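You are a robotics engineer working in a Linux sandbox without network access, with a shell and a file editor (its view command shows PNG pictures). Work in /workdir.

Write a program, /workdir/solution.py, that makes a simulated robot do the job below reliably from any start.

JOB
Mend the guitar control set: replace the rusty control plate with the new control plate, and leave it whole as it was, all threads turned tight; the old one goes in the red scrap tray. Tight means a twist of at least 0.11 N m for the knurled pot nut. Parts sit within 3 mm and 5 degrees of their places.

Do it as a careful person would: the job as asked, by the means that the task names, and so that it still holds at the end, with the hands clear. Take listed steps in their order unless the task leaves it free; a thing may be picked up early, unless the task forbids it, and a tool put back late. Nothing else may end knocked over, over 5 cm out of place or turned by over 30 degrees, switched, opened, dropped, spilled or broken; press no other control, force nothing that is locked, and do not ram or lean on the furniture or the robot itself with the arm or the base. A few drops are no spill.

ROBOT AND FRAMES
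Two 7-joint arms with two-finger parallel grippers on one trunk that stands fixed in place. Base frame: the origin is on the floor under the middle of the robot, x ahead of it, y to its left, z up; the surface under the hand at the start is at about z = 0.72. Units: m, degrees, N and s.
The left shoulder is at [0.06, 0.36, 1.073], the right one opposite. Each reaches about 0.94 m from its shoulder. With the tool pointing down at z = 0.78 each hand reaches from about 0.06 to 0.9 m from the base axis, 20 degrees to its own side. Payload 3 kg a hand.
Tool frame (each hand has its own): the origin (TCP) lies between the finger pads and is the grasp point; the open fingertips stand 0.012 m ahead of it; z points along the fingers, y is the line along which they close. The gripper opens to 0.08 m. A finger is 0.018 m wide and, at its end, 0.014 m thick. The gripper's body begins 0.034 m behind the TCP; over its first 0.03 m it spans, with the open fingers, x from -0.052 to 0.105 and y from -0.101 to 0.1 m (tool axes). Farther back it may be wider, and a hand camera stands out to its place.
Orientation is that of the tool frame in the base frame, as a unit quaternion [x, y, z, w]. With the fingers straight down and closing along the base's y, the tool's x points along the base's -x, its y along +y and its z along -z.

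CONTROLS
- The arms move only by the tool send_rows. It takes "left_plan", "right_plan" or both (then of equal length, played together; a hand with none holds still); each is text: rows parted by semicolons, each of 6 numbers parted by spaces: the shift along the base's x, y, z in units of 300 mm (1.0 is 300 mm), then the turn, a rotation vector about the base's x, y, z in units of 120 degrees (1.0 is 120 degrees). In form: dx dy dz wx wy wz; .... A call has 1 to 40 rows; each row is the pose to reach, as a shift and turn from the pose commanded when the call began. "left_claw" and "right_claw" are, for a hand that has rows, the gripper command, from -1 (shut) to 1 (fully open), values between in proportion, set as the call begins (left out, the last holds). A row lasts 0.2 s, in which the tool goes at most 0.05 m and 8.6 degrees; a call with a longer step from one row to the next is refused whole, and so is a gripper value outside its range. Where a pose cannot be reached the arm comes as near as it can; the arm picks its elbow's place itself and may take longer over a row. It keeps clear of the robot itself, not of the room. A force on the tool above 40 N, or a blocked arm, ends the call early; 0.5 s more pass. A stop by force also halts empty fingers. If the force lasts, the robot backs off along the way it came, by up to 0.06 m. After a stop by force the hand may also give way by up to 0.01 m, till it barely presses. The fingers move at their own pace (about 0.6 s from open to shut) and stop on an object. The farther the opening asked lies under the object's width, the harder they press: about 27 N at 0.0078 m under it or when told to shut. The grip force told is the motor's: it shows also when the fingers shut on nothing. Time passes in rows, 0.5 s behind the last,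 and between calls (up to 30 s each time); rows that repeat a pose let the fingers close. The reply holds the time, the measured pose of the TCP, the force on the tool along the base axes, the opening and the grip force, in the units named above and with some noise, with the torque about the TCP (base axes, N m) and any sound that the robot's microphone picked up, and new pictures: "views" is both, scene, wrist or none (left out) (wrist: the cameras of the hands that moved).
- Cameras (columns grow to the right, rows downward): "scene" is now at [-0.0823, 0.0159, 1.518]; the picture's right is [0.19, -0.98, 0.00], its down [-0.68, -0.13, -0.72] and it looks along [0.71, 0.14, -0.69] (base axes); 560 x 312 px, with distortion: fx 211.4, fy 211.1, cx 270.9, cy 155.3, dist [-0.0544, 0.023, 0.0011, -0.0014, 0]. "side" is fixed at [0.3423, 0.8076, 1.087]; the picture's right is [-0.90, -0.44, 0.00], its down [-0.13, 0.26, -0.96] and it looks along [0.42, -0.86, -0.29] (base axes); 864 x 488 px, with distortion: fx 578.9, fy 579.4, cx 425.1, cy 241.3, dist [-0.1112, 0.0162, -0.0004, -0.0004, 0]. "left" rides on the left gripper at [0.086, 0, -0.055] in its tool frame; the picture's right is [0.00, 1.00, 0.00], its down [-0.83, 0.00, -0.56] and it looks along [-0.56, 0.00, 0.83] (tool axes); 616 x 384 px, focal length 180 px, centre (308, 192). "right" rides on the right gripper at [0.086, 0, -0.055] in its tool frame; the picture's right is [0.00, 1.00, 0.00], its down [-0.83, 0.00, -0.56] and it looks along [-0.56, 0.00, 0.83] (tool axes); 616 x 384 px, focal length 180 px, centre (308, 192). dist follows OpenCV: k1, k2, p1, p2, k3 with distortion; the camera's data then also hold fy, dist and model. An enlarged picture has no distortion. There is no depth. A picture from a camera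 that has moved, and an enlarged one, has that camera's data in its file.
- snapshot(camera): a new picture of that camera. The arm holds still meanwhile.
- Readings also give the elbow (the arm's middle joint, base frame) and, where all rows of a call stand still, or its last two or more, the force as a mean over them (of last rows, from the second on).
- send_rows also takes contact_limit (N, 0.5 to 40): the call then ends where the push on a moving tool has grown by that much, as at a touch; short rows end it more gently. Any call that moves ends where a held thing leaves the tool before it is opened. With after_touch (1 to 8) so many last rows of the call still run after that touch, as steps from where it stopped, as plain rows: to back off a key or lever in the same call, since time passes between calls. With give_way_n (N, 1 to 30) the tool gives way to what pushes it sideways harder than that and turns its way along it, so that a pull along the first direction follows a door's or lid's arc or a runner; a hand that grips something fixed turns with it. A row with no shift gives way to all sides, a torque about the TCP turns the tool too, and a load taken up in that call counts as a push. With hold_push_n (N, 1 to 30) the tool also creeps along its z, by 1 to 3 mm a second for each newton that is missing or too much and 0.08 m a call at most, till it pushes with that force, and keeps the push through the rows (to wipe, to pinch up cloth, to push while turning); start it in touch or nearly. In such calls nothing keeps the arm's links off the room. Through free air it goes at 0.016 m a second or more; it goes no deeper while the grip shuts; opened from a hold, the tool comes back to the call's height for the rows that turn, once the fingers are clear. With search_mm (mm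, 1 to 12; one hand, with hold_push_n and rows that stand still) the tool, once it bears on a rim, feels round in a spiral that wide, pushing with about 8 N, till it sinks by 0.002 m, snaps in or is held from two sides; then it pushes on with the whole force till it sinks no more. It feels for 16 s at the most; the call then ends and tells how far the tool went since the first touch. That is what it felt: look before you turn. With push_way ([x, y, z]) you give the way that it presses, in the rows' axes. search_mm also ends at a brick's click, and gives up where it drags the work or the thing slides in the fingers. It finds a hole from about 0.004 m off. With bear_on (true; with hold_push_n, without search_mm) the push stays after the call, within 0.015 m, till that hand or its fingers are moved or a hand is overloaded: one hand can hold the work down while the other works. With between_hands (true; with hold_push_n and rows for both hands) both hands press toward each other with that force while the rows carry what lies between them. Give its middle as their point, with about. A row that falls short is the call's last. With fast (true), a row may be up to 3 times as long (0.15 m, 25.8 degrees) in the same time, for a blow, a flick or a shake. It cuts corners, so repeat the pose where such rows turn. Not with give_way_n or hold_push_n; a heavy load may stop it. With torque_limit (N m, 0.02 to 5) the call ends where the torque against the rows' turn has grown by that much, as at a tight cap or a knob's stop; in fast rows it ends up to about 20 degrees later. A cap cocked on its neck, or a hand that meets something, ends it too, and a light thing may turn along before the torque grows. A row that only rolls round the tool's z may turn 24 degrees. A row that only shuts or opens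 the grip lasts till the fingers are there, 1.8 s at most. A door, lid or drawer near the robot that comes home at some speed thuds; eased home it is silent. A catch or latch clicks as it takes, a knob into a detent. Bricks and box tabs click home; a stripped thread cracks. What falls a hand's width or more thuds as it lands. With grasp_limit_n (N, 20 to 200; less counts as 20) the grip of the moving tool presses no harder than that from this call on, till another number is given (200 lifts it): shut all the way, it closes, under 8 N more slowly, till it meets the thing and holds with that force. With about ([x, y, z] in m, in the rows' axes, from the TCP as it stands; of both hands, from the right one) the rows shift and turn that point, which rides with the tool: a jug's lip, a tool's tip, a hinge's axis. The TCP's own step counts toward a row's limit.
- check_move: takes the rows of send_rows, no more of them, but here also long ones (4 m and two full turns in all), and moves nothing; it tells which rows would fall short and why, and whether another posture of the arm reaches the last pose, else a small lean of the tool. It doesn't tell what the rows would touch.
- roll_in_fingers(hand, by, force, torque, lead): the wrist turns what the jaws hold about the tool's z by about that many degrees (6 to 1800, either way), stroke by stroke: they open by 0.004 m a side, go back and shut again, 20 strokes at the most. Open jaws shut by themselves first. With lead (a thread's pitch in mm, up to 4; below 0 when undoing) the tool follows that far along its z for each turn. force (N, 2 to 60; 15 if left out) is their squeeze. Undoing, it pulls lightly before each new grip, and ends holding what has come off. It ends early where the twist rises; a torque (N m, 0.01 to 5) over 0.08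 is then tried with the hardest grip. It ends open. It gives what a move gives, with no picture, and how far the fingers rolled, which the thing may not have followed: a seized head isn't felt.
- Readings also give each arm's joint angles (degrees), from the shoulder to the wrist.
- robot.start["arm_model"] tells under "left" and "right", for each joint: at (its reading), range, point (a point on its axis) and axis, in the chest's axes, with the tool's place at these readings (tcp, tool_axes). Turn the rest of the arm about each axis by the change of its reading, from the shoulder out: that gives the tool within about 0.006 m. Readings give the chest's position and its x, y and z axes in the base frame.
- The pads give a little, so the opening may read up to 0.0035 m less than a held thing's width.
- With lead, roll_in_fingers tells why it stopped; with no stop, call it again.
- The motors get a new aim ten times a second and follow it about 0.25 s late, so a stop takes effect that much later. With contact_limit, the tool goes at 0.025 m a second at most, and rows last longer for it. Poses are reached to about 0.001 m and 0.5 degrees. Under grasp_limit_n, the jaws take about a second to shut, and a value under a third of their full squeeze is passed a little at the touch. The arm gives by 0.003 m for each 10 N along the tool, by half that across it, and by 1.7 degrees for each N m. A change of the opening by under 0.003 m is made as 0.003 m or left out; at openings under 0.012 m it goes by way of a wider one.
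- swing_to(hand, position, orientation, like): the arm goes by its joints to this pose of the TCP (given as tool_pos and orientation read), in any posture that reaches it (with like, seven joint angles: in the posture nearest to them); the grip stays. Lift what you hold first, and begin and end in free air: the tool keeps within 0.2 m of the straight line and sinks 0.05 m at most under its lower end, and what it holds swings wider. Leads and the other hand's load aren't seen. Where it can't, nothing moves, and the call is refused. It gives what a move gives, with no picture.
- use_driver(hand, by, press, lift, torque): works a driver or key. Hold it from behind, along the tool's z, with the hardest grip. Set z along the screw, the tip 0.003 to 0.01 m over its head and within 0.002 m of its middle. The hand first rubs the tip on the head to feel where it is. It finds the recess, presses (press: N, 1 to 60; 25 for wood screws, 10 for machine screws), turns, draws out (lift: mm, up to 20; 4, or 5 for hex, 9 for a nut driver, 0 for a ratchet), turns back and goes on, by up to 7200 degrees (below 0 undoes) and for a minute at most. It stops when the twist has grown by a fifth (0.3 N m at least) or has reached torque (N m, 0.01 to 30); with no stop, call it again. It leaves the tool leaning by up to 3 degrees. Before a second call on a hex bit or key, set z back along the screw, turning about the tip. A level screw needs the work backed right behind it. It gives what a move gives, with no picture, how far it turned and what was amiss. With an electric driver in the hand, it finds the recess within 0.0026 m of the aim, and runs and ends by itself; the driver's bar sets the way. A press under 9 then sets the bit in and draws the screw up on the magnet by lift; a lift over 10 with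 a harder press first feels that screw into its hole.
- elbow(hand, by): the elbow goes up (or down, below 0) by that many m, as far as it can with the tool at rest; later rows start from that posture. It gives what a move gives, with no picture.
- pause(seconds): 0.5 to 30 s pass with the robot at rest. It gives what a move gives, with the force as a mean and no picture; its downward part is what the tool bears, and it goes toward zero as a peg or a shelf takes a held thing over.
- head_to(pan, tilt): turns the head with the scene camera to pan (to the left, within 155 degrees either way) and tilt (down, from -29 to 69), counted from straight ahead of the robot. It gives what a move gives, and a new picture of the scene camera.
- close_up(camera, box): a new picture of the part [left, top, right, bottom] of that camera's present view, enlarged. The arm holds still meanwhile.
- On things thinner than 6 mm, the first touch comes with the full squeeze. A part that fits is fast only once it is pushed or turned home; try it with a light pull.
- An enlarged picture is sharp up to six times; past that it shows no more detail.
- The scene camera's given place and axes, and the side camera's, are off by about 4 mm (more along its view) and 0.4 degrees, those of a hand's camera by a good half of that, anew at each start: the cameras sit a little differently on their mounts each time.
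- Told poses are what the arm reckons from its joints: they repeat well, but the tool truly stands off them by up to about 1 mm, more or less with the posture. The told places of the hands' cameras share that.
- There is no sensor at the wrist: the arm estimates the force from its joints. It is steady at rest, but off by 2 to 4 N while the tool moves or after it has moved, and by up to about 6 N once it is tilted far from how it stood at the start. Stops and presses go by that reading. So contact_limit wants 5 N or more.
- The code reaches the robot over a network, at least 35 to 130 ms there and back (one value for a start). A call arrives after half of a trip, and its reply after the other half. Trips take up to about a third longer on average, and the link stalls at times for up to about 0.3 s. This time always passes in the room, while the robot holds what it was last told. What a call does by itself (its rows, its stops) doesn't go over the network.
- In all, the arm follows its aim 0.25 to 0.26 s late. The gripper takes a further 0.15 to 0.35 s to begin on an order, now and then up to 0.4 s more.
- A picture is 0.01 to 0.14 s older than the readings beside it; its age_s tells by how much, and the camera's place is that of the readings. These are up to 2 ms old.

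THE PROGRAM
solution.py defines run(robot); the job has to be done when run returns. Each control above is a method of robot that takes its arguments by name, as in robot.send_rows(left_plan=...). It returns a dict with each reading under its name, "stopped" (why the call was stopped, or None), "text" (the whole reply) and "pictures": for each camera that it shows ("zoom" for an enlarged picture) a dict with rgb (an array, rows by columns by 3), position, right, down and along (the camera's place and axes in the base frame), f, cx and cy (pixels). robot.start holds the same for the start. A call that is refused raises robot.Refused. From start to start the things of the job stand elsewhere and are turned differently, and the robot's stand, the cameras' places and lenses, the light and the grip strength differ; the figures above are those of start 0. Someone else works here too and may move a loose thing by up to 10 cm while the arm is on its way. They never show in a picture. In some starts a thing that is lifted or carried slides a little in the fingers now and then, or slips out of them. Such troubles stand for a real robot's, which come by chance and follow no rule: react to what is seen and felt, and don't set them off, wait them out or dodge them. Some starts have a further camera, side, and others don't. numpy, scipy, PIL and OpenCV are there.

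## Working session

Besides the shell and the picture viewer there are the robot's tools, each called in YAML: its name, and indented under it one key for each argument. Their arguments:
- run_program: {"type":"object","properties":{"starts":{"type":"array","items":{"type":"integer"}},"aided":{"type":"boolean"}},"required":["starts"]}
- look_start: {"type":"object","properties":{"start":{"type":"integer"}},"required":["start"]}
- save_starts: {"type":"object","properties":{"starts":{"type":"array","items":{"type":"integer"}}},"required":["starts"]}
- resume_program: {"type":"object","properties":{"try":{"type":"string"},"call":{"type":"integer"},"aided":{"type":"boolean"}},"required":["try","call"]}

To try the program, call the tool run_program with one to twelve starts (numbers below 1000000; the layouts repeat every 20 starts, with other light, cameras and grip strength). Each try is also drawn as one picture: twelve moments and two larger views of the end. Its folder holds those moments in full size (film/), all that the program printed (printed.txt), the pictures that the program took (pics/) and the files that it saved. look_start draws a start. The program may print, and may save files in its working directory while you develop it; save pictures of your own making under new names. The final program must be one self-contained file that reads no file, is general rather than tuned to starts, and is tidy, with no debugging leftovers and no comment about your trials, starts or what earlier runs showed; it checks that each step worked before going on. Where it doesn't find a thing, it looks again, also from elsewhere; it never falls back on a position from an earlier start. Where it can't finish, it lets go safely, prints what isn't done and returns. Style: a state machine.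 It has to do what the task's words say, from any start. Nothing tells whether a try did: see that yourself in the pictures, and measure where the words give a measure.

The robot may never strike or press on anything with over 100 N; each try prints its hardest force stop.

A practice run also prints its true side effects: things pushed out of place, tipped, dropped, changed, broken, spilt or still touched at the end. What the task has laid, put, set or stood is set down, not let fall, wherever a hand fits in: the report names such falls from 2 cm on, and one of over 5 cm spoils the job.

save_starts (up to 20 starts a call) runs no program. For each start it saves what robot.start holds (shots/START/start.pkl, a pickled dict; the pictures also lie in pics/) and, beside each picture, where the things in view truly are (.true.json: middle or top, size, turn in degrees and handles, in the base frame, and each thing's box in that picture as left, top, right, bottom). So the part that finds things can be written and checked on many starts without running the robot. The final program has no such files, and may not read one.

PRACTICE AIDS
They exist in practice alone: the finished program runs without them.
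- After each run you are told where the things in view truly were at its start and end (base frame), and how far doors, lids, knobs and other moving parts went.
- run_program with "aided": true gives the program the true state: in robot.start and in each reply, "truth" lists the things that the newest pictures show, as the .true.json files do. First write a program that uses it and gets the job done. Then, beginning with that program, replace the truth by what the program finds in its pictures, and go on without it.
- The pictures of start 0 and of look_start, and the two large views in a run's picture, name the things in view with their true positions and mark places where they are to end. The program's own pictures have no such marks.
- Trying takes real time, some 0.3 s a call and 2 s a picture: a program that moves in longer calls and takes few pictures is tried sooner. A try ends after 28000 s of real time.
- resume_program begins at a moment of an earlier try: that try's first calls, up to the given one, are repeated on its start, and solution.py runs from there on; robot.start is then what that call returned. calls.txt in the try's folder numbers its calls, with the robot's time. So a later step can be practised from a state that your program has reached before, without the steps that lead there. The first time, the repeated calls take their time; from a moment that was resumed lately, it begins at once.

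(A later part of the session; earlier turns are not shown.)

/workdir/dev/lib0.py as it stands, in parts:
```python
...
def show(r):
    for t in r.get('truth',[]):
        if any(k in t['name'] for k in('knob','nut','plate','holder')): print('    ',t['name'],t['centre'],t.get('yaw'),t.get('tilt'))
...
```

run_program:
  starts: [0,1,3,5,6,7,8,9,10,11]
  aided: true

```text
start 0: the program ran to its end; ended at 736 s after 449 calls; force stops 0; side effects: none; picture: runs/019_start0/film.png
truly, at the start (base frame, m): new control plate middle [0.695, 0.315, 0.739], turned -90.0 degrees; knurled pot nut middle [0.735, 0.116, 0.775], turned -90.0 degrees; knurled control knob middle [0.735, 0.116, 0.79], turned -90.0 degrees; knurled pot nut middle [0.735, 0.062, 0.775], turned -90.0 degrees; knurled control knob middle [0.735, 0.062, 0.79], turned -90.0 degrees; rusty control plate middle [0.735, 0.12, 0.771], turned -90.0 degrees; scrap tray top [0.745, -0.08, 0.733], turned -90.0 degrees; red scrap tray middle [0.745, -0.08, 0.74], turned -90.0 degrees
truly, at the end (base frame, m): new control plate middle [0.736, 0.12, 0.771], turned -90.0 degrees; knurled pot nut middle [0.736, 0.117, 0.776], turned 75.0 degrees; knurled control knob middle [0.735, 0.117, 0.791], turned -90.0 degrees; knurled pot nut middle [0.735, 0.063, 0.775], turned 162.0 degrees; knurled control knob middle [0.735, 0.063, 0.791], turned -90.0 degrees; rusty control plate middle [0.746, -0.079, 0.734], turned 178.0 degrees; scrap tray top [0.745, -0.08, 0.733], turned -90.0 degrees
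calls 449 t 735.9 cpu 10

start 1: the program ran to its end; ended at 686 s after 408 calls; force stops 0; side effects: none; picture: runs/019_start1/film.png
truly, at the start (base frame, m): new control plate middle [0.645, 0.115, 0.739], turned -90.0 degrees; knurled pot nut middle [0.685, -0.084, 0.775], turned -90.0 degrees; knurled control knob middle [0.685, -0.084, 0.79], turned -90.0 degrees; knurled pot nut middle [0.685, -0.138, 0.775], turned -90.0 degrees; knurled control knob middle [0.685, -0.138, 0.79], turned -90.0 degrees; rusty control plate middle [0.685, -0.08, 0.771], turned -90.0 degrees; scrap tray top [0.695, -0.28, 0.733], turned -90.0 degrees; red scrap tray middle [0.695, -0.28, 0.74], turned -90.0 degrees; harness holder middle [0.685, -0.08, 0.761], turned -90.0 degrees; repair parts board middle [0.695, -0.08, 0.729], turned -90.0 degrees
truly, at the end (base frame, m): new control plate middle [0.685, -0.08, 0.771], turned -89.0 degrees; knurled pot nut middle [0.685, -0.138, 0.776], turned -177.0 degrees; knurled control knob middle [0.618, -0.066, 0.739], turned -62.0 degrees; knurled pot nut middle [0.545, -0.073, 0.723], turned -24.0 degrees; knurled control knob middle [0.617, -0.138, 0.739], turned -90.0 degrees; rusty control plate middle [0.696, -0.281, 0.734], turned 180.0 degrees; scrap tray top [0.695, -0.28, 0.733], turned -90.0 degrees; harness holder middle [0.685, -0.08, 0.761], turned -90.0 degrees; repair parts board middle [0.695, -0.08, 0.729], turned -90.0 degrees; red scrap tray middle [0.695, -0.28, 0.74], turned -90.0 degrees; repair leaflet middle [0.925, -0.046, 0.853], turned -90.0 degrees
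setback 408 tighten_nut the middle nut is not to be seen
14)
    ~~~~~~~~~~~^^^^^^^^^^^^^^^^^^^^^^^^^
  File "solution.py", line 965, in g
    try: return f(self, *a, **k)
                ~^^^^^^^^^^^^^^^
  File "solution.py", line 600, in search
    raise Setback(f"the {thing.name} is not to be seen")
<run_path>.Setback: the middle nut is not to be seen

calls 408 t 686.1 cpu 13

start 3: the program ran to its end; ended at 596 s after 360 calls; force stops 0; side effects: none; picture: runs/019_start3/film.png
truly, at the start (base frame, m): new control plate middle [0.695, 0.165, 0.739], turned -90.0 degrees; knurled pot nut middle [0.735, -0.034, 0.775], turned -90.0 degrees; knurled control knob middle [0.735, -0.034, 0.79], turned -90.0 degrees; knurled pot nut middle [0.735, -0.088, 0.775], turned -90.0 degrees; knurled control knob middle [0.735, -0.088, 0.79], turned -90.0 degrees; rusty control plate middle [0.735, -0.03, 0.771], turned -90.0 degrees; scrap tray top [0.745, -0.23, 0.733], turned -90.0 degrees; red scrap tray middle [0.745, -0.23, 0.74], turned -90.0 degrees; harness holder middle [0.735, -0.03, 0.761], turned -90.0 degrees; repair parts board middle [0.745, -0.03, 0.729], turned -90.0 degrees
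truly, at the end (base frame, m): new control plate middle [0.735, -0.03, 0.771], turned -90.0 degrees; knurled pot nut middle [0.567, 0.011, 0.723], turned 71.0 degrees; knurled control knob middle [0.667, 0.017, 0.739], turned -90.0 degrees; knurled pot nut middle [0.734, -0.088, 0.776], turned 168.0 degrees; knurled control knob middle [0.667, -0.056, 0.739], turned -90.0 degrees; rusty control plate middle [0.745, -0.23, 0.734], turned 180.0 degrees; scrap tray top [0.745, -0.23, 0.733], turned -90.0 degrees; harness holder middle [0.735, -0.03, 0.761], turned -90.0 degrees; repair parts board middle [0.745, -0.03, 0.729], turned -90.0 degrees; red scrap tray middle [0.745, -0.23, 0.74], turned -90.0 degrees; repair leaflet middle [1.005, -0.103, 0.853], turned -92.0 degrees
setback 360 tighten_nut the middle nut is not in the fingers
d
    self.clasp(part)
    ~~~~~~~~~~^^^^^^
  File "solution.py", line 647, in clasp
    self.check_grip(part)
    ~~~~~~~~~~~~~~~^^^^^^
  File "solution.py", line 651, in check_grip
    raise Setback(f"the {part.name} is not in the fingers")
<run_path>.Setback: the middle nut is not in the fingers

calls 360 t 596.0 cpu 11

start 5: the program ran to its end; ended at 646 s after 377 calls; force stops 0; side effects: none; picture: runs/019_start5/film.png
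truly, at the start (base frame, m): new control plate middle [0.545, 0.215, 0.739], turned -90.0 degrees; knurled pot nut middle [0.585, 0.016, 0.775], turned -90.0 degrees; knurled control knob middle [0.585, 0.016, 0.79], turned -90.0 degrees; knurled pot nut middle [0.585, -0.038, 0.775], turned -90.0 degrees; knurled control knob middle [0.585, -0.038, 0.79], turned -90.0 degrees; rusty control plate middle [0.585, 0.02, 0.771], turned -90.0 degrees; scrap tray top [0.595, -0.18, 0.733], turned -90.0 degrees; repair leaflet middle [0.834, 0.041, 0.853], turned -90.0 degrees; red scrap tray middle [0.595, -0.18, 0.74], turned -90.0 degrees; harness holder middle [0.585, 0.02, 0.761], turned -90.0 degrees; repair parts board middle [0.595, 0.02, 0.729], turned -90.0 degrees; blue flannel middle [0.73, -0.401, 0.737], its own corners [[0.7, -0.328, 0.721], [0.656, -0.429, 0.722], [0.753, -0.497, 0.727], [0.804, -0.321, 0.723]], 30% lying open; red tape gun middle [0.93, 0.446, 0.749], turned -90.0 degrees
truly, at the end (base frame, m): new control plate middle [0.585, 0.019, 0.771], turned -91.0 degrees; knurled pot nut middle [0.428, -0.065, 0.723], turned 44.0 degrees; knurled control knob middle [0.515, 0.072, 0.739], turned -90.0 degrees; knurled pot nut middle [0.584, -0.038, 0.775], turned -172.0 degrees; knurled control knob middle [0.518, -0.002, 0.739], turned -90.0 degrees; rusty control plate middle [0.596, -0.18, 0.734], turned 180.0 degrees; scrap tray top [0.595, -0.18, 0.733], turned -90.0 degrees; harness holder middle [0.584, 0.02, 0.761], turned -91.0 degrees; repair parts board middle [0.595, 0.02, 0.729], turned -90.0 degrees; red scrap tray middle [0.595, -0.18, 0.74], turned -90.0 degrees; repair leaflet middle [0.834, 0.041, 0.853], turned -90.0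 degrees
setback 377 tighten_nut the middle nut is not to be seen
14)
    ~~~~~~~~~~~^^^^^^^^^^^^^^^^^^^^^^^^^
  File "solution.py", line 965, in g
    try: return f(self, *a, **k)
                ~^^^^^^^^^^^^^^^
  File "solution.py", line 600, in search
    raise Setback(f"the {thing.name} is not to be seen")
<run_path>.Setback: the middle nut is not to be seen

calls 377 t 646.0 cpu 11

start 6: the program ran to its end; ended at 701 s after 416 calls; force stops 0; side effects: repair board is still touched; picture: runs/019_start6/film.png
truly, at the start (base frame, m): new control plate middle [0.695, 0.215, 0.739], turned -90.0 degrees; knurled pot nut middle [0.735, 0.016, 0.775], turned -90.0 degrees; knurled control knob middle [0.735, 0.016, 0.79], turned -90.0 degrees; knurled pot nut middle [0.735, -0.038, 0.775], turned -90.0 degrees; knurled control knob middle [0.735, -0.038, 0.79], turned -90.0 degrees; rusty control plate middle [0.735, 0.02, 0.771], turned -90.0 degrees; scrap tray top [0.745, -0.18, 0.733], turned -90.0 degrees; red scrap tray middle [0.745, -0.18, 0.74], turned -90.0 degrees; harness holder middle [0.735, 0.02, 0.761], turned -90.0 degrees; repair parts board middle [0.745, 0.02, 0.729], turned -90.0 degrees; blue flannel middle [0.88, -0.401, 0.737], its own corners [[0.85, -0.328, 0.721], [0.806, -0.429, 0.722], [0.903, -0.497, 0.727], [0.954, -0.321, 0.723]], 30% lying open
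truly, at the end (base frame, m): new control plate middle [0.735, 0.02, 0.771], turned -90.0 degrees; knurled pot nut middle [0.735, 0.016, 0.775], turned -81.0 degrees; knurled control knob middle [0.667, 0.073, 0.739], turned -90.0 degrees; knurled pot nut middle [0.734, -0.038, 0.775], turned -91.0 degrees; knurled control knob middle [0.667, -0.001, 0.739], turned -90.0 degrees; rusty control plate middle [0.745, -0.18, 0.734], turned 180.0 degrees; scrap tray top [0.745, -0.18, 0.733], turned -90.0 degrees; harness holder middle [0.735, 0.02, 0.761], turned -91.0 degrees; repair parts board middle [0.745, 0.02, 0.729], turned -90.0 degrees; red scrap tray middle [0.745, -0.18, 0.74], turned -90.0 degrees; repair leaflet middle [0.993, 0.019, 0.853], turned -98.0 degrees
setback 416 push_knob the fingers met nothing beside the outer knob
~~~~~~~~~^^^^^^
  File "solution.py", line 965, in g
    try: return f(self, *a, **k)
                ~^^^^^^^^^^^^^^^
  File "solution.py", line 694, in pick_round
    raise Setback(f"the fingers met nothing beside the {part.name}")
<run_path>.Setback: the fingers met nothing beside the outer knob

calls 416 t 700.7 cpu 9

start 7: the program ran to its end; ended at 765 s after 474 calls; force stops 0; side effects: none; picture: runs/019_start7/film.png
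truly, at the start (base frame, m): new control plate middle [0.695, 0.265, 0.739], turned -90.0 degrees; knurled pot nut middle [0.735, 0.066, 0.775], turned -90.0 degrees; knurled control knob middle [0.735, 0.066, 0.79], turned -90.0 degrees; knurled pot nut middle [0.735, 0.012, 0.775], turned -90.0 degrees; knurled control knob middle [0.735, 0.012, 0.79], turned -90.0 degrees; rusty control plate middle [0.735, 0.07, 0.771], turned -90.0 degrees; scrap tray top [0.745, -0.13, 0.733], turned -90.0 degrees; red scrap tray middle [0.745, -0.13, 0.74], turned -90.0 degrees; harness holder middle [0.735, 0.07, 0.761], turned -90.0 degrees; repair parts board middle [0.745, 0.07, 0.729], turned -90.0 degrees; blue flannel middle [0.88, -0.351, 0.737], its own corners [[0.85, -0.278, 0.721], [0.806, -0.378, 0.722], [0.903, -0.447, 0.727], [0.954, -0.271, 0.723]], 30% lying open; repair leaflet middle [1.008, 0.019, 0.853], turned -98.0 degrees
truly, at the end (base frame, m): new control plate middle [0.735, 0.068, 0.771], turned -90.0 degrees; knurled pot nut middle [0.735, 0.065, 0.775], turned 158.0 degrees; knurled control knob middle [0.735, 0.065, 0.791], turned -91.0 degrees; knurled pot nut middle [0.735, 0.011, 0.775], turned 164.0 degrees; knurled control knob middle [0.735, 0.011, 0.791], turned -90.0 degrees; rusty control plate middle [0.745, -0.128, 0.734], turned -180.0 degrees; scrap tray top [0.745, -0.13, 0.733], turned -90.0 degrees
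calls 474 t 765.4 cpu 10

start 8: the program ran to its end; ended at 76 s after 41 calls; force stops 0; side effects: none; picture: runs/019_start8/film.png
truly, at the start (base frame, m): new control plate middle [0.545, 0.115, 0.739], turned -90.0 degrees; knurled pot nut middle [0.585, -0.084, 0.775], turned -90.0 degrees; knurled control knob middle [0.585, -0.084, 0.79], turned -90.0 degrees; knurled pot nut middle [0.585, -0.138, 0.775], turned -90.0 degrees; knurled control knob middle [0.585, -0.138, 0.79], turned -90.0 degrees; rusty control plate middle [0.585, -0.08, 0.771], turned -90.0 degrees; scrap tray top [0.595, -0.28, 0.733], turned -90.0 degrees; red scrap tray middle [0.595, -0.28, 0.74], turned -90.0 degrees; blue flannel middle [0.73, -0.501, 0.737], its own corners [[0.7, -0.428, 0.721], [0.656, -0.529, 0.722], [0.753, -0.597, 0.727], [0.804, -0.421, 0.723]], 30% lying open; harness holder middle [0.585, -0.08, 0.761], turned -90.0 degrees; repair parts board middle [0.595, -0.08, 0.729], turned -90.0 degrees; repair leaflet middle [0.851, -0.045, 0.853], turned -91.0 degrees
truly, at the end (base frame, m): new control plate middle [0.545, 0.115, 0.739], turned -90.0 degrees; knurled pot nut middle [0.585, -0.084, 0.775], turned -90.0 degrees; knurled control knob middle [0.585, -0.084, 0.79], turned -90.0 degrees; knurled pot nut middle [0.585, -0.138, 0.775], turned -90.0 degrees; knurled control knob middle [0.585, -0.138, 0.79], turned -90.0 degrees; rusty control plate middle [0.585, -0.08, 0.771], turned -90.0 degrees; scrap tray top [0.595, -0.28, 0.733], turned -90.0 degrees; red scrap tray middle [0.595, -0.28, 0.74], turned -90.0 degrees; harness holder middle [0.585, -0.08, 0.761], turned -90.0 degrees; repair parts board middle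 [0.595, -0.08, 0.729], turned -90.0 degrees; blue flannel middle [0.73, -0.501, 0.737], its own corners [[0.7, -0.428, 0.721], [0.656, -0.529, 0.722], [0.753, -0.597, 0.727], [0.804, -0.421, 0.723]], 30% lying open; repair leaflet middle [0.851, -0.045, 0.853], turned -91.0 degrees
setback 41 survey the tray is not to be seen
    ~~~~~~~~~~~^^^^^^^^^^^^^^^^^^^^^^^^^^^^^^^^^^^
  File "solution.py", line 965, in g
    try: return f(self, *a, **k)
                ~^^^^^^^^^^^^^^^
  File "solution.py", line 600, in search
    raise Setback(f"the {thing.name} is not to be seen")
<run_path>.Setback: the tray is not to be seen

calls 41 t 75.4 cpu 6

start 9: the program ran to its end; ended at 798 s after 470 calls; force stops 0; side effects: none; picture: runs/019_start9/film.png
truly, at the start (base frame, m): new control plate middle [0.545, 0.165, 0.739], turned -90.0 degrees; knurled pot nut middle [0.585, -0.034, 0.775], turned -90.0 degrees; knurled control knob middle [0.585, -0.034, 0.79], turned -90.0 degrees; knurled pot nut middle [0.585, -0.088, 0.775], turned -90.0 degrees; knurled control knob middle [0.585, -0.088, 0.79], turned -90.0 degrees; rusty control plate middle [0.585, -0.03, 0.771], turned -90.0 degrees; scrap tray top [0.595, -0.23, 0.733], turned -90.0 degrees; red scrap tray middle [0.595, -0.23, 0.74], turned -90.0 degrees; harness holder middle [0.585, -0.03, 0.761], turned -90.0 degrees; repair parts board middle [0.595, -0.03, 0.729], turned -90.0 degrees; blue flannel middle [0.73, -0.451, 0.737], its own corners [[0.7, -0.378, 0.721], [0.656, -0.478, 0.722], [0.753, -0.547, 0.727], [0.804, -0.371, 0.723]], 30% lying open; repair leaflet middle [0.828, -0.04, 0.853], turned -88.0 degrees
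truly, at the end (base frame, m): new control plate middle [0.585, -0.029, 0.771], turned -91.0 degrees; knurled pot nut middle [0.585, -0.033, 0.775], turned -107.0 degrees; knurled control knob middle [0.584, -0.033, 0.791], turned -69.0 degrees; knurled pot nut middle [0.584, -0.087, 0.775], turned -80.0 degrees; knurled control knob middle [0.584, -0.087, 0.791], turned -90.0 degrees; rusty control plate middle [0.595, -0.229, 0.734], turned -180.0 degrees; scrap tray top [0.595, -0.23, 0.733], turned -90.0 degrees; red scrap tray middle [0.595, -0.23, 0.74], turned -90.0 degrees; blue flannel middle [0.73, -0.451, 0.737], its own corners [[0.7, -0.378, 0.721], [0.656, -0.478, 0.722], [0.753, -0.547, 0.727], [0.804, -0.371, 0.723]], 30% lying open
calls 470 t 797.7 cpu 12

start 10: the program ran to its end; ended at 817 s after 476 calls; force stops 0; side effects: none; picture: runs/019_start10/film.png
truly, at the start (base frame, m): new control plate middle [0.645, 0.215, 0.739], turned -90.0 degrees; knurled pot nut middle [0.685, 0.016, 0.775], turned -90.0 degrees; knurled control knob middle [0.685, 0.016, 0.79], turned -90.0 degrees; knurled pot nut middle [0.685, -0.038, 0.775], turned -90.0 degrees; knurled control knob middle [0.685, -0.038, 0.79], turned -90.0 degrees; rusty control plate middle [0.685, 0.02, 0.771], turned -90.0 degrees; scrap tray top [0.695, -0.18, 0.733], turned -90.0 degrees; harness holder middle [0.685, 0.02, 0.761], turned -90.0 degrees; red scrap tray middle [0.695, -0.18, 0.74], turned -90.0 degrees; repair parts board middle [0.695, 0.02, 0.729], turned -90.0 degrees; repair leaflet middle [0.924, -0.017, 0.853], turned -93.0 degrees; blue flannel middle [0.83, -0.401, 0.737], its own corners [[0.8, -0.328, 0.721],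 [0.756, -0.429, 0.722], [0.853, -0.497, 0.727], [0.904, -0.321, 0.723]], 30% lying open
truly, at the end (base frame, m): new control plate middle [0.685, 0.023, 0.771], turned -90.0 degrees; knurled pot nut middle [0.684, 0.018, 0.775], turned -178.0 degrees; knurled control knob middle [0.684, 0.018, 0.791], turned -89.0 degrees; knurled pot nut middle [0.684, -0.036, 0.775], turned -102.0 degrees; knurled control knob middle [0.683, -0.036, 0.791], turned -91.0 degrees; rusty control plate middle [0.697, -0.177, 0.734], turned 180.0 degrees; scrap tray top [0.696, -0.179, 0.733], turned -90.0 degrees
calls 476 t 817.1 cpu 10

start 11: the program ran to its end; ended at 773 s after 464 calls; force stops 0; side effects: none; picture: runs/019_start11/film.png
truly, at the start (base frame, m): new control plate middle [0.595, 0.165, 0.739], turned -90.0 degrees; knurled pot nut middle [0.635, -0.034, 0.775], turned -90.0 degrees; knurled control knob middle [0.635, -0.034, 0.79], turned -90.0 degrees; knurled pot nut middle [0.635, -0.088, 0.775], turned -90.0 degrees; knurled control knob middle [0.635, -0.088, 0.79], turned -90.0 degrees; rusty control plate middle [0.635, -0.03, 0.771], turned -90.0 degrees; scrap tray top [0.645, -0.23, 0.733], turned -90.0 degrees; red scrap tray middle [0.645, -0.23, 0.74], turned -90.0 degrees; harness holder middle [0.635, -0.03, 0.761], turned -90.0 degrees; repair parts board middle [0.645, -0.03, 0.729], turned -90.0 degrees; repair leaflet middle [0.9, -0.076, 0.853], turned -94.0 degrees; blue flannel middle [0.78, -0.451, 0.737], its own corners [[0.75, -0.378, 0.721], [0.706, -0.479, 0.722], [0.803, -0.547, 0.727], [0.854, -0.371, 0.723]], 30% lying open
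truly, at the end (base frame, m): new control plate middle [0.636, -0.03, 0.771], turned -90.0 degrees; knurled pot nut middle [0.635, -0.034, 0.776], turned -168.0 degrees; knurled control knob middle [0.635, -0.034, 0.79], turned -90.0 degrees; knurled pot nut middle [0.635, -0.088, 0.775], turned -85.0 degrees; knurled control knob middle [0.635, -0.088, 0.791], turned -90.0 degrees; rusty control plate middle [0.646, -0.231, 0.734], turned 180.0 degrees; scrap tray top [0.645, -0.23, 0.733], turned -90.0 degrees; red scrap tray middle [0.645, -0.23, 0.74], turned -90.0 degrees; blue flannel middle [0.78, -0.451, 0.737], its own corners [[0.75, -0.378, 0.721], [0.706, -0.479, 0.722], [0.803, -0.547, 0.727], [0.854, -0.371, 0.723]], 30% lying open
calls 464 t 773.4 cpu 11
```

```bash
cd /workdir/runs; for s in 0 1 3 5 6 7 9 10 11; do echo "#### $s"; grep -E "==|heard|SETBACK| - search|hold_push" 019_start$s/log.txt | sed -E 's/\[ *0\. +0\. +[-0-9. ]*\]//; s/h=.*g=[0-9.]*//' | cut -c1-175 | awk '/==/{printf "%s:%s ", $1,$4; next} {print "\n   " $0}'; echo; done
```

```text
#### 0
0:survey 
     14   25.5  - search tray  

     21   40.0  - search new plate  
27:pull_knob 
     36   66.1     l 10    -> [735.8  63.3 813.9]  F=[0.8, 0.0, -1.2] Mz=-0.15 ['heard: pop']
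45:pull_knob 
     54   91.8     l 10    -> [734.9 116.5 813.4]  F=[0.0, 0.1, -2.2] Mz=0.11 ['heard: pop']
63:undo_nut 138:undo_nut 210:scrap_plate 233:fit_plate 260:tighten_nut 332:tighten_nut 398:push_knob 423:push_knob 445:inspect 
#### 1
0:survey 
     14   25.3  - search tray  

     37   68.5  - search new plate  
43:pull_knob 
     51   93.0     r 10    -> [ 685.5 -136.6  814. ]  F=[-1.0, -1.5, -0.5] Mz=-0.25 ['heard: pop']
59:pull_knob 
     70  119.6     r 10    -> [684.6 -82.9 814.2]  F=[1.2, 1.0, -0.4] Mz=-0.2 ['heard: pop']
79:undo_nut 153:undo_nut 222:scrap_plate 241:fit_plate 284:tighten_nut 
    290  487.5  - search outer nut  
364:tighten_nut 
    369  622.3  - search middle nut  

    408  686.1 !! SETBACK tighten_nut the middle nut is not to be seen

#### 3
0:survey 
     14   25.2  - search tray  

     37   67.8  - search new plate  
43:pull_knob 
     51   92.3     r 10    -> [735.  -88.8 813.6]  F=[1.2, -0.7, 0.1] Mz=-0.14 ['heard: pop']
59:pull_knob 
     68  115.7     r 10    -> [735.7 -34.9 814.6]  F=[0.3, -1.5, 1.1] Mz=-0.11 ['heard: pop']
76:undo_nut 143:undo_nut 213:scrap_plate 236:fit_plate 279:tighten_nut 349:tighten_nut 
    360  596.0 !! SETBACK tighten_nut the middle nut is not in the fingers

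#### 5
0:survey 
     14   26.3  - search tray  

     21   41.4  - search new plate  
27:pull_knob 
     35   66.0     r 10    -> [585.4 -38.6 813.4]  F=[-0.1, -0.5, -3.1] Mz=0.03 ['heard: pop']
43:pull_knob 
     52   90.0     r 10    -> [585.   15.2 814.3]  F=[-0.8, -1.1, -1.2] Mz=-0.08 ['heard: pop']
60:undo_nut 130:undo_nut 194:scrap_plate 215:fit_plate 253:tighten_nut 329:tighten_nut 
    334  575.3  - search middle nut  

    377  646.0 !! SETBACK tighten_nut the middle nut is not to be seen

#### 6
0:survey 
     14   25.9  - search tray  

     21   40.6  - search new plate  
27:pull_knob 
     35   64.3     r 10    -> [734.7 -37.3 814.3]  F=[-0.6, 0.3, -0.3] Mz=-0.1 ['heard: pop']
43:pull_knob 
     54   90.8     r 10    -> [734.2  16.2 813.9]  F=[-0.3, 0.2, -0.4] Mz=-0.26 ['heard: pop']
64:undo_nut 130:undo_nut 196:scrap_plate 218:fit_plate 255:tighten_nut 330:tighten_nut 407:push_knob 
    416  700.7 !! SETBACK push_knob the fingers met nothing beside the outer knob

#### 7
0:survey 
     14   25.1  - search tray  

     21   39.7  - search new plate  
27:pull_knob 
     36   64.8     l 10    -> [735.4  12.5 813.7]  F=[0.3, 1.7, -0.7] Mz=-0.06 ['heard: pop']
44:pull_knob 
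     54   89.6     l 10    -> [734.3  65.5 813.7]  F=[-0.1, 2.0, -0.3] Mz=0.02 ['heard: pop']
63:undo_nut 132:undo_nut 202:scrap_plate 240:fit_plate 270:tighten_nut 346:tighten_nut 421:push_knob 447:push_knob 470:inspect 
#### 9
0:survey 
     14   25.4  - search tray  

     37   68.9  - search new plate  
43:pull_knob 
     51   93.7     r 10    -> [584.8 -87.9 813.6]  F=[0.9, -0.1, -2.5] Mz=-0.05 ['heard: pop']
59:pull_knob 
     68  118.1     r 10    -> [585.3 -34.2 813.5]  F=[-0.7, -1.4, -3.3] Mz=-0.09 ['heard: pop']
78:undo_nut 145:undo_nut 210:scrap_plate 233:fit_plate 271:tighten_nut 350:tighten_nut 418:push_knob 444:push_knob 466:inspect 
#### 10
0:survey 
     14   26.4  - search tray  

     21   41.8  - search new plate  
27:pull_knob 
     35   67.0     r 10    -> [685.  -37.6 813.9]  F=[-0.8, -1.1, 0.5] Mz=-0.14 ['heard: pop']
43:pull_knob 
     52   91.9     r 10    -> [685.5  16.9 813.7]  F=[-1.7, 0.3, -0.7] Mz=0.0 ['heard: pop']
60:undo_nut 129:undo_nut 204:scrap_plate 224:fit_plate 266:tighten_nut 344:tighten_nut 421:push_knob 448:push_knob 472:inspect 
#### 11
0:survey 
     14   25.2  - search tray  

     37   68.3  - search new plate  
43:pull_knob 
     51   92.5     r 10    -> [635.2 -88.3 814.1]  F=[-0.5, -2.2, 0.3] Mz=-0.04 ['heard: pop']
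59:pull_knob 
     69  117.2     r 10    -> [634.9 -34.2 814. ]  F=[-0.9, -2.5, -0.9] Mz=-0.04 ['heard: pop']
79:undo_nut 144:undo_nut 209:scrap_plate 229:fit_plate 269:tighten_nut 346:tighten_nut 410:push_knob 433:push_knob 
    459  766.0     r 14   {'contact_limit': 25} -> [635.5 -34.3 812. ]  F=[-6.1, -6.7, 14.2] Mz=0.02 ['heard: snap']
460:inspect 
```

```bash
cd /workdir/runs; for s in 1 9; do echo "#### $s"; grep -E "TRUE knurled control knob|== |fit KNOB" 019_start$s/log.txt | cut -c1-150; done
```

```text
#### 1
   0    0.0 == survey
   4   10.7       TRUE knurled control knob [0.685, -0.084, 0.79] -90.0 0
   4   10.7       TRUE knurled control knob [0.685, -0.138, 0.79] -90.0 0
  43   79.5 == pull_knob outer knob
  59  104.2       TRUE knurled control knob [0.616, -0.138, 0.739] -90.0 0
  59  104.2   fit KNOB [59] q=0.62 [ 616.3 -137.   729.     0.     0.   -89.9] d [-0.2  0.1  0.   0.   0.   0. ] 
  59  104.2 == pull_knob middle knob
  79  131.9       TRUE knurled control knob [0.618, -0.066, 0.739] -62.0 0
  79  131.9   fit KNOB [79] q=0.66 [618.  -64.9 729.    0.    0.  -89.5] d [0.5 0.  0.  0.  0.  0. ] 
  79  131.9 == undo_nut outer nut
 153  261.2       TRUE knurled control knob [0.617, -0.138, 0.739] -90.0 0
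 153  261.2 == undo_nut middle nut
 222  378.5 == scrap_plate rusty plate
 241  407.7 == fit_plate new plate
 284  476.2 == tighten_nut outer nut
 364  612.3 == tighten_nut middle nut
#### 9
   0    0.0 == survey
   4   11.0       TRUE knurled control knob [0.585, -0.034, 0.79] -90.0 0
   4   11.0       TRUE knurled control knob [0.585, -0.088, 0.79] -90.0 0
  43   80.1 == pull_knob outer knob
  59  105.0       TRUE knurled control knob [0.517, -0.062, 0.739] -90.0 0
  59  105.0   fit KNOB [59] q=0.73 [517.2 -62.3 729.    0.    0.  -90.2] d [ 0.4 -0.1  0.   0.   0.   0. ] 
  59  105.0 == pull_knob middle knob
  78  132.6       TRUE knurled control knob [0.517, 0.01, 0.739] -90.0 0
  78  132.6   fit KNOB [78] q=0.66 [517.6   9.8 729.    0.    0.  -90.3] d [-0.  -0.1  0.   0.   0.   0. ] 
  78  132.6 == undo_nut outer nut
 145  248.5 == undo_nut middle nut
 210  363.0 == scrap_plate rusty plate
 233  396.7 == fit_plate new plate
 271  458.6 == tighten_nut outer nut
 350  594.8 == tighten_nut middle nut
 418  719.2 == push_knob outer knob
 423  728.5       TRUE knurled control knob [0.518, 0.01, 0.739] -90.0 0
 423  728.5   fit KNOB [423] q=0.67 [517.5 -62.3 729.    0.    0.  -90.2] d [ 0.3 -0.   0.   0.   0.   0. ] 
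 432  741.0       TRUE knurled control knob [0.584, -0.087, 0.825] -91.0 1
 433  741.0   fit KNOB [433] q=0.53 [584.  -87.6 814.7   0.5  -0.1 -90.6] d [ 0.  -0.5  0.   0.   0.   0. ] 
 438  749.7       TRUE knurled control knob [0.584, -0.087, 0.791] -90.0 0
 438  749.7   fit KNOB [438] q=0.55 [584.3 -87.8 780.8  -0.   -0.  -90.2] d [ 0.1 -0.6  0.   0.   0.   0. ] 
 444  759.1 == push_knob middle knob
 448  763.6   fit KNOB [448] q=0.69 [518.2   9.9 729.    0.    0.  -90.3] d [0.6 0.1 0.  0.  0.  0. ] 
 455  774.1       TRUE knurled control knob [0.585, -0.034, 0.824] -70.0 0
 456  774.1   fit KNOB [456] q=0.53 [584.9 -34.  814.2  -0.2  -0.  -90.7] d [-0.5 -0.5  0.   0.   0.   0. ] 
 460  782.0       TRUE knurled control knob [0.585, -0.033, 0.791] -70.0 0
 460  782.0   fit KNOB [460] q=0.56 [585.1 -33.1 781.2   0.3   0.  -90.7] d [0.1 0.1 0.  0.  0.  0. ] 
 466  791.6 == inspect
 468  792.9       TRUE knurled control knob [0.584, -0.033, 0.791] -69.0 0
```

```bash
cd /workdir/runs; show(){ awk -v a=$2 -v b=$3 '$1>=a && $1<=b' 019_start$1/log.txt | sed -E 's/ +/ /g; s/\["?.?stopped in row ([0-9]+).*/STOP\1/' | cut -c1-190; }; echo S1; show 1 66 79; echo S9; show 9 448 466; echo S6; show 6 407 416
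```

```text
S1
 66 111.9 r 3 [ 0.5 0.8 0. 0. 0. -0.2] -> [685.4 -82.3 829.3] h=-0.3 tl=0.0 w=32.8 g=0.0 F=[-1.5, 0.4, 0.7] Mz=-0.23 
 67 113.1 r 3 [-0.5 -0.3 0.1 -0. 0. 0.4] -> [685.4 -82.3 829.3] h=0.2 tl=0.0 w=32.8 g=0.0 F=[-1.4, 0.3, 0.8] Mz=-0.24 
 68 115.7 r 10 [ -0.5 -0.3 -35.3 0. 0. -0.2] {'contact_limit': 9} -> [684.7 -83. 794.4] h=0.2 tl=0.0 w=32.8 g=0.0 F=[-0.3, -0.1, 1.5] Mz=-0.14 
 69 117.0 r 1 [0. 0. 0. 0. 0. 0.] o=0 -> [684.6 -82.9 794.5] h=-0.3 tl=0.0 w=18.7 g=34.7 F=[-0.3, 0.3, 1.8] Mz=-0.22 
 70 119.6 r 10 [ 0. 0. 20. 0. 0. 0.] -> [684.6 -82.9 814.2] h=-0.3 tl=0.0 w=18.7 g=35.3 F=[1.2, 1.0, -0.4] Mz=-0.2 ['heard: pop']
 70 119.6 - set_down 
 71 120.8 r 3 [ 0. 0. 11.8 0. -0. 0. ] -> [684.6 -82.4 826. ] h=-0.5 tl=0.0 w=18.7 g=34.9 F=[0.2, 2.1, 1.0] Mz=-0.38 
 72 122.4 r 5 [-67.8 17.3 0. -0. 0. 0.6] -> [616.2 -65.9 825.6] h=0.6 tl=0.2 w=18.0 g=35.3 F=[0.6, 1.1, -1.2] Mz=-0.23 
 73 124.0 r 5 [ 0.6 0.8 -52.6 -0.1 -0.1 -0.4] -> [617.4 -64.9 773.2] h=0.1 tl=0.4 w=18.0 g=35.2 F=[1.6, -0.6, 0.2] Mz=-0.08 
 74 125.2 r 3 [-0.6 -0.2 0. -0.1 0.3 0. ] -> [616.5 -64.9 773.3] h=0.1 tl=0.3 w=18.0 g=35.0 F=[1.2, -0.2, -0.1] Mz=-0.14 
 75 127.3 r 7 [ 0.3 -0.2 -24.3 -0.1 -0.2 0. ] {'contact_limit': 9} -> [616.9 -65. 748.7] h=0.1 tl=0.5 w=18.0 g=35.0 F=[0.7, 0.6, 1.2] Mz=-0.13 
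 76 129.5 r 20 [ 0. 0. -20. 0. 0. 0.] {'contact_limit': 5} -> [617.4 -64.8 744.3] h=0.1 tl=0.5 w=18.0 g=34.5 F=[0.6, 0.2, 0.5] Mz=-0.09 STOP8
 77 130.5 r 1 [0. 0. 0. 0. 0. 0.] o=29 -> [617.4 -64.7 744.3] h=0.1 tl=0.5 w=29.0 g=0.1 F=[0.7, 0.5, 0.5] Mz=-0.08 
 78 131.9 r 4 [ 0. 0. 35. 0. 0. 0.] -> [617.2 -65.3 778.9] h=0.1 tl=0.5 w=29.0 g=0.0 F=[0.6, 0.6, 2.4] Mz=-0.24 
 79 131.9 TRUE knurled control knob [0.618, -0.066, 0.739] -62.0 0
 79 131.9 fit KNOB [79] q=0.66 [618. -64.9 729. 0. 0. -89.5] d [0.5 0. 0. 0. 0. 0. ] 
 79 131.9 == undo_nut outer nut
 79 131.9 - free_spot outer nut
S9
 448 763.6 TRUE new control plate [0.585, -0.029, 0.771] -91.0 0
 448 763.6 TRUE knurled pot nut [0.585, -0.033, 0.775] -107.0 0
 448 763.6 TRUE knurled pot nut [0.584, -0.087, 0.775] -80.0 0
 448 763.6 TRUE harness holder [0.585, -0.029, 0.761] -90.0 0
 448 763.6 fit KNOB [448] q=0.69 [518.2 9.9 729. 0. 0. -90.3] d [0.6 0.1 0. 0. 0. 0. ] 
 449 766.4 r 10 [ 0.3 -0.1 -36.7 0. 0.1 0.3] {'contact_limit': 9} -> [518. 9.8 746.5] h=-0.3 tl=0.1 w=32.9 g=0.1 F=[2.0, 0.0, 0.1] Mz=0.14 
 450 768.7 r 8 [ 0. 0. -8. 0. 0. 0.] {'contact_limit': 5} -> [518.4 9.6 741.2] h=-0.3 tl=0.1 w=32.9 g=0.0 F=[1.8, -0.3, 0.1] Mz=0.11 STOP8
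 451 769.6 r 1 [0. 0. 1.8 0. 0. 0. ] -> [518.6 9.6 743.1] h=-0.3 tl=0.1 w=32.9 g=0.1 F=[1.2, -0.3, -0.7] Mz=-0.05 
 452 770.9 r 1 [0. 0. 0. 0. 0. 0.] o=0 -> [518.5 9.5 743. ] h=-0.3 tl=0.1 w=18.6 g=44.0 F=[1.2, -0.3, -0.5] Mz=-0.06 
 453 772.5 r 5 [ 0. 0. 83. -0. -0. 0.] -> [517.7 9.6 826.4] h=-0.5 tl=0.3 w=18.6 g=44.2 F=[1.6, 0.8, -2.5] Mz=-0.11 
 454 774.1 r 5 [ 67.5 -43.4 2.6 -0.1 -0.2 -0.2] -> [585.8 -33.9 828.2] h=-0.7 tl=0.1 w=17.7 g=44.2 F=[2.4, -1.0, 1.4] Mz=0.06 
 455 774.1 TRUE knurled control knob [0.585, -0.034, 0.824] -70.0 0
 455 774.1 fit HOLDER [455] q=0.82 [585.1 -29.7 729. 0. 0. -90.8] d [-0.2 0.1 0. 0. 0. -0.1] 
 456 774.1 fit KNOB [456] q=0.53 [584.9 -34. 814.2 -0.2 -0. -90.7] d [-0.5 -0.5 0. 0. 0. 0. ] 
 457 775.6 r 3 [-0.8 0.2 0. -0. -0.1 -0.1] -> [584.9 -33.6 828.5] h=-0.7 tl=0.1 w=17.7 g=43.7 F=[3.1, -0.9, 1.3] Mz=0.09 
 458 777.4 r 6 [ 0.1 -0.1 -18.5 -0. -0.1 -0.1] {'contact_limit': 9} -> [584.8 -34. 809.7] h=-0.7 tl=0.5 w=17.7 g=43.8 F=[2.2, -1.2, 1.1] Mz=0.12 
 459 782.0 r 18 [ 0. 0. -18. 0. 0. 0.] {'contact_limit': 6} -> [585.3 -33.5 795.2] h=-0.7 tl=0.5 w=17.5 g=44.2 F=[2.5, -1.2, 1.1] Mz=0.16 STOP18
 460 782.0 TRUE knurled control knob [0.585, -0.033, 0.791] -70.0 0
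 460 782.0 fit KNOB [460] q=0.56 [585.1 -33.1 781.2 0.3 0. -90.7] d [0.1 0.1 0. 0. 0. 0. ] 
 461 783.3 r 1 [0. 0. 0. 0. 0. 0.] o=29 -> [585.4 -33.4 795.2] h=-0.7 tl=0.5 w=28.5 g=0.1 F=[2.7, -1.2, 0.6] Mz=0.16 
 462 784.5 r 3 [ 0. 0. 28. 0. 0. 0.] -> [585.3 -33.6 822.9] h=-0.7 tl=0.5 w=28.5 g=0.0 F=[-0.4, 0.2, -1.4] Mz=-0.19 
 463 785.8 r 1 [0. 0. 0. 0. 0. 0.] o=0 -> [585.3 -33.6 822.7] h=-0.7 tl=0.5 w=0.0 g=34.1 F=[-0.4, 0.1, -1.4] Mz=-0.2 
 464 787.0 r 3 [-0.3 -0.1 -3.7 0. 0.5 -0.1] {'contact_limit': 9} -> [584.5 -33.4 818.8] h=-1.1 tl=0.1 w=0.0 g=34.4 F=[-0.7, -0.1, -0.7] Mz=0.07 
 465 790.4 r 14 [ 0. 0. -14. 0. 0. 0.] {'contact_limit': 25} -> [585.4 -33.4 812.6] h=-1.3 tl=0.1 w=0.0 g=33.6 F=[-3.1, -4.5, 16.1] Mz=-0.01 
 466 791.6 r 3 [ 0. 0. 25. 0. 0. 0.] -> [584.6 -33.9 829.7] h=-1.1 tl=0.1 w=0.0 g=33.7 F=[0.8, -0.2, -1.8] Mz=0.03 
 466 791.6 == inspect
S6
 407 683.8 r 4 [ 0. 0. 40. 0. 0. 0.] -> [734.6 16.3 825.1] h=211.2 tl=0.5 w=24.1 g=0.0 F=[-0.6, 0.3, -2.3] Mz=-0.06 
 407 683.8 == push_knob outer knob
 407 683.8 - pick_round outer knob
 408 684.8 r 1 [0. 0. 0. 0. 0. 0.] o=33 -> [734.6 16.2 825. ] h=211.1 tl=0.5 w=33.0 g=0.0 F=[-0.6, 0.2, -2.1] Mz=-0.06 
 409 690.0 r 23 [ -53.3 -13.4 0.8 0.2 0.5 -164.5] -> [681. 2.6 825.9] h=46.7 tl=0.2 w=33.0 g=0.1 F=[-0.2, -0.3, -2.6] Mz=-0.05 
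 410 692.2 r 8 [-14.9 -3.7 0.1 -0.1 -0.1 -47.1] -> [666.2 -0.1 826.2] h=-0.5 tl=0.3 w=33.0 g=0.1 F=[0.3, 1.2, -0.8] Mz=-0.08 
 411 693.5 r 4 [ -0.1 -1. -43.2 0.2 0.1 0. ] -> [665.9 -1.2 783. ] h=-0.5 tl=0.3 w=33.0 g=0.1 F=[-0.7, -0.1, -1.5] Mz=-0.07 
 412 693.5 TRUE knurled pot nut [0.735, 0.016, 0.775] -81.0 0
 412 693.5 TRUE knurled pot nut [0.734, -0.038, 0.775] -91.0 0
 412 693.5 TRUE harness holder [0.735, 0.02, 0.761] -91.0 0
 412 693.5 fit KNOB [412] q=0.72 [667. -0.9 729. 0. 0. -90. ] d [0.9 0.2 0. 0. 0. 0. ] 
 413 694.8 r 3 [1.1 0.3 0. 0.2 0.1 0. ] -> [666.7 -1.2 783.4] h=-0.5 tl=0.3 w=33.0 g=0.1 F=[-0.6, -0.2, -0.5] Mz=-0.04 
 414 696.0 r 3 [ 0.3 0.3 -0.4 -0.3 0. 0. ] -> [667.6 -1.3 782.6] h=-0.5 tl=0.4 w=33.0 g=0.1 F=[-0.3, 0.2, -1.3] Mz=-0.17 
 415 698.5 r 10 [ -0.6 0.4 -36.6 0.1 -0.3 0. ] {'contact_limit': 9} -> [666.9 -0.6 746.1] h=-0.5 tl=0.2 w=33.0 g=0.0 F=[-0.1, 0.0, -2.0] Mz=-0.02 
 416 700.7 r 8 [ 0. 0. -8. 0. 0. 0.] {'contact_limit': 5} -> [667.2 -0.2 740.5] h=-0.5 tl=0.2 w=33.3 g=0.6 F=[-1.8, -0.8, 1.4] Mz=-0.11 
 416 700.7 !! SETBACK push_knob the fingers met nothing beside the outer knob
 416 700.7 Traceback (most recent call last):
```

```bash
cd /workdir/runs; cat > /workdir/dev/show.sh <<'E'
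#!/bin/bash
# show.sh run from to
awk -v a=$2 -v b=$3 '$1>=a && $1<=b' /workdir/runs/$1*/log.txt | sed -E 's/ +/ /g; s/\[ /[/g; s/.?"?stopped in row ([0-9]+).*/STOP\1/; s/contact_limit/cl/; s/ tl=0\.[0-9]//' | grep -v "TRUE \(harness\|repair\|blue\|red tape\)" | cut -c1-${4:-170}
E
chmod +x /workdir/dev/show.sh; S=/workdir/dev/show.sh; echo S3; $S 019_start3 207 213; $S 019_start3 351 360; echo S5; $S 019_start5 189 194;  $S 019_start5 333 345 | grep -v -- "->"; echo S8; $S 019_start8 14 41 | grep -v -- "->"
```

```text
S3
 207 349.1 r 3 [-0.5 -0.2 0. -0.1 -0.1 0.1] -> [615.3 -44.6 772.5] h=-0.7 w=14.0 g=23.8 F=[1.9, -2.2, 2.4] Mz=-0.01 
 208 350.3 r 3 [-0.3 0.4 -0.3 0.5 -0.1 0.1] -> [615. -43.8 772.5] h=-0.7 w=14.0 g=23.8 F=[2.9, -2.1, 1.7] Mz=-0.03 
 209 352.3 r 7 [0. -0.4 -24.3 -0.1 -0.1 0.1] {'cl': 9} -> [614.8 -44.5 748.2] h=-0.6 w=14.0 g=24.0 F=[0.8, -2.3, 1.3] Mz=0.02 
 210 356.3 r 20 [0. 0. -20. 0. 0. 0.] {'cl': 5} -> [614.8 -44.6 733.2] h=-0.7 w=14.0 g=23.5 F=[0.2, -2.5, 4.0] Mz=-0.01 STOP17
 211 357.9 r 1 [0. 0. 0. 0. 0. 0.] o=24 -> [614.8 -44.6 733.2] h=-0.7 w=24.2 g=0.2 F=[0.2, -2.4, 3.9] Mz=0.0 
 212 359.2 r 4 [0. 0. 35. 0. 0. 0.] -> [614.4 -44.8 767.5] h=-0.2 w=24.2 g=0.0 F=[1.6, -1.1, 1.1] Mz=-0.08 
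 213 359.2 TRUE knurled pot nut [0.615, -0.044, 0.723] 66.0 0
 213 359.2 TRUE rusty control plate [0.735, -0.031, 0.771] -91.0 0
 213 359.2 fit NUT [213] q=0.68 [614.1 -44.6 720. 0. 0. 144. ] d [-0.7 -0. 0. 0. 0. 0. ] 
 213 359.2 == scrap_plate rusty plate
 351 583.9 r 23 [-105.7 38.4 0.2 -0.2 0.1 -165.8] -> [629.2 -49.7 826. ] h=23.4 w=28.1 g=0.1 F=[3.8, -1.2, 0.7] Mz=-0.04 
 352 585.7 r 6 [-15.1 5.1 0. -0.2 0. -24. ] -> [614.4 -45.2 825.6] h=-0.8 w=28.1 g=0.1 F=[2.0, -3.2, 1.5] Mz=0.08 
 353 587.1 r 4 [-0.3 0.6 -52.4 0.1 -0.1 0.2] -> [613.6 -44.1 773.5] h=-0.7 w=28.1 g=0.1 F=[1.4, 0.6, 2.4] Mz=-0.06 
 354 587.1 TRUE new control plate [0.735, -0.03, 0.771] -90.0 0
 354 587.1 TRUE knurled pot nut [0.734, -0.088, 0.776] 168.0 0
 354 587.1 fit NUT [354] q=0.68 [614.2 -44.6 720. 0. 0. 144. ] d [0.1 0. 0. 0. 0. 0. ] 
 355 588.4 r 3 [0.6 -0.5 0. 0.1 -0.1 0.1] -> [614.9 -45.1 773.6] h=-0.7 w=28.1 g=0.1 F=[1.5, 0.1, 2.3] Mz=-0.09 
 356 589.5 r 3 [-0.7 0.5 -0.1 0.1 -0.1 0.1] -> [613.7 -44.2 773.4] h=-0.2 w=28.1 g=0.2 F=[0.6, -3.5, 1.0] Mz=-0.05 
 357 592.1 r 10 [0.5 -0.4 -37.2 0.1 0.3 -0.3] {'cl': 9} -> [614. -44.9 736.3] h=-0.5 w=28.1 g=0.0 F=[1.3, -1.9, 1.9] Mz=0.02 
 358 594.1 r 8 [0. 0. -8. 0. 0. 0.] {'cl': 5} -> [614. -45. 732.5] h=-0.5 w=28.1 g=0.0 F=[2.4, -0.7, 3.2] Mz=0.13 STOP7
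 359 594.9 r 1 [0. 0. 1. 0. 0. 0.] -> [613.9 -45. 733.2] h=-0.5 w=28.1 g=0.1 F=[2.9, -1.9, 1.9] Mz=0.04 
 360 596.0 r 1 [0. 0. 0. 0. 0. 0.] o=0 -> [613.9 -45. 733.2] h=-0.5 w=0.0 g=18.8 F=[2.9, -1.9, 1.9] Mz=0.05 
 360 596.0 !! SETBACK tighten_nut the middle nut is not in the fingers
 360 596.0 Traceback (most recent call last):
S5
 189 329.9 r 5 [0.1 0. -53.7 -0.1 -0.3 -0.6] -> [464.2 -14.9 772.8] h=-0.5 w=14.8 g=41.8 F=[-0.5, -0.2, -0.4] Mz=0.1 
 190 331.9 r 7 [-0.2 0.3 -24.6 -0.1 -0.1 0.4] {'cl': 9} -> [464.1 -14.7 748. ] h=0.1 w=14.8 g=41.7 F=[-0.3, -1.6, 1.7] Mz=0.03 
 191 336.3 r 20 [0. 0. -20. 0. 0. 0.] {'cl': 5} -> [463.5 -14.3 733.2] h=0.1 w=14.8 g=42.1 F=[-0.5, -1.5, 0.1] Mz=0.06 STOP19
 192 337.5 r 1 [0. 0. 0. 0. 0. 0.] o=24 -> [463.5 -14.3 733.2] h=0.1 w=24.8 g=0.1 F=[-0.6, -1.5, 0.2] Mz=0.07 
 193 338.9 r 4 [0. 0. 35. 0. 0. 0.] -> [463.6 -14.5 768. ] h=0.1 w=24.8 g=0.1 F=[0.4, -0.1, -1.0] Mz=0.0 
 194 338.9 TRUE knurled pot nut [0.464, -0.014, 0.723] 47.0 0
 194 338.9 TRUE rusty control plate [0.584, 0.019, 0.771] -90.0 0
 194 338.9 fit NUT [194] q=0.73 [463.4 -14.4 720. 0. 0. 135.6] d [-0.1 -0.1 0. 0. 0. 0. ] 
 194 338.9 == scrap_plate rusty plate
 334 575.3 TRUE new control plate [0.585, 0.019, 0.771] -91.0 0
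 334 575.3 TRUE knurled pot nut [0.428, -0.065, 0.723] 44.0 0
 334 575.3 TRUE knurled pot nut [0.584, -0.038, 0.775] -172.0 0
 334 575.3 TRUE knurled control knob [0.518, -0.002, 0.739] -90.0 0
 334 575.3 TRUE rusty control plate [0.596, -0.18, 0.734] 180.0 0
 334 575.3 fit NUT [334] q=0.06 [463.7 -14.6 720. 0. 0. 135.6] d [0.4 -0.2 0. 0. 0. 0. ] 
 334 575.3 - search middle nut 
 337 578.5 cand [337] ['0.91 [424.2 -62.7 729. 0. ]', '0.78 [508.9 70.3 729. 0. ]', '0.77 [511.7 -2.5 729. 0. ]']
 341 583.8 fit NUT [339, 341] q=0.27 [423.4 -64. 729. 0. 0. 0. ] d [-0.8 -1.3 0. 0. 0. 0. ] 
 345 590.9 fit NUT [343, 345] q=0.24 [510.6 70.7 729. 0. 0. 0. ] d [1.7 0.3 0. 0. 0. 0. ] 
S8
 14 25.2 fit HOLDER [6, 8, 10, 12, 14] q=0.88 [584.4 -79.3 729. 0. 0. -90.2] d [-1.6 -0.5 0. 0. 0. -0.1] [0.4 -1.8 2.8 -0.1 -0.1 0.1]
 14 25.2 fit HOLDER [6, 8, 10, 12, 14] q=0.91 [584.5 -79.3 729. 0. 0. -90.2] d [0. 0. 0. 0. 0. -0.] [0.3 -1.7 2.8 -0.1 -0.1 0.1]
 14 25.2 - search tray 
 17 33.5 cand [17] ['1.06 [589.5 -274.3 729. 0. ]', '0.62 [624.5 -276.8 729. 0. ]', '0.60 [554.5 -274.3 729. 0. ]']
 21 40.0 fit TRAY [19, 21] q=0.42 [591.6 -276.7 729. 0. 0. -0.1] d [2.1 -2.4 0. 0. 0. -0.1] 
 25 47.1 fit TRAY [23, 25] q=0.44 [622.8 -279.4 729. 0. 0. -0.5] d [-1.7 -2.7 0. 0. 0. -0.5] 
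 29 54.2 fit TRAY [27, 29] q=0.22 [554.1 -276.5 729. 0. 0. -0.4] d [-0.4 -2.2 0. 0. 0. -0.4] 
 31 56.5 cand [31] ['0.43 [592. -279.3 729. 0. ]', '0.38 [592. -244.3 729. 0. ]', '0.36 [684.5 -96.8 729. 90. ]']
 33 61.5 cand [33] ['0.95 [592. -274.3 729. 0. ]', '0.55 [627. -274.3 729. 0. ]', '0.52 [557. -274.3 729. 0. ]']
 37 68.3 fit TRAY [35, 37] q=0.41 [591.7 -276.8 729. 0. 0. -0. ] d [-0.3 -2.6 0. 0. 0. -0. ] 
 41 75.4 fit TRAY [39, 41] q=0.27 [628.1 -276.3 729. 0. 0. 0.3] d [1.1 -2.1 0. 0. 0. 0.3] 
 41 75.4 !! SETBACK survey the tray is not to be seen
 41 75.4 Traceback (most recent call last):
```

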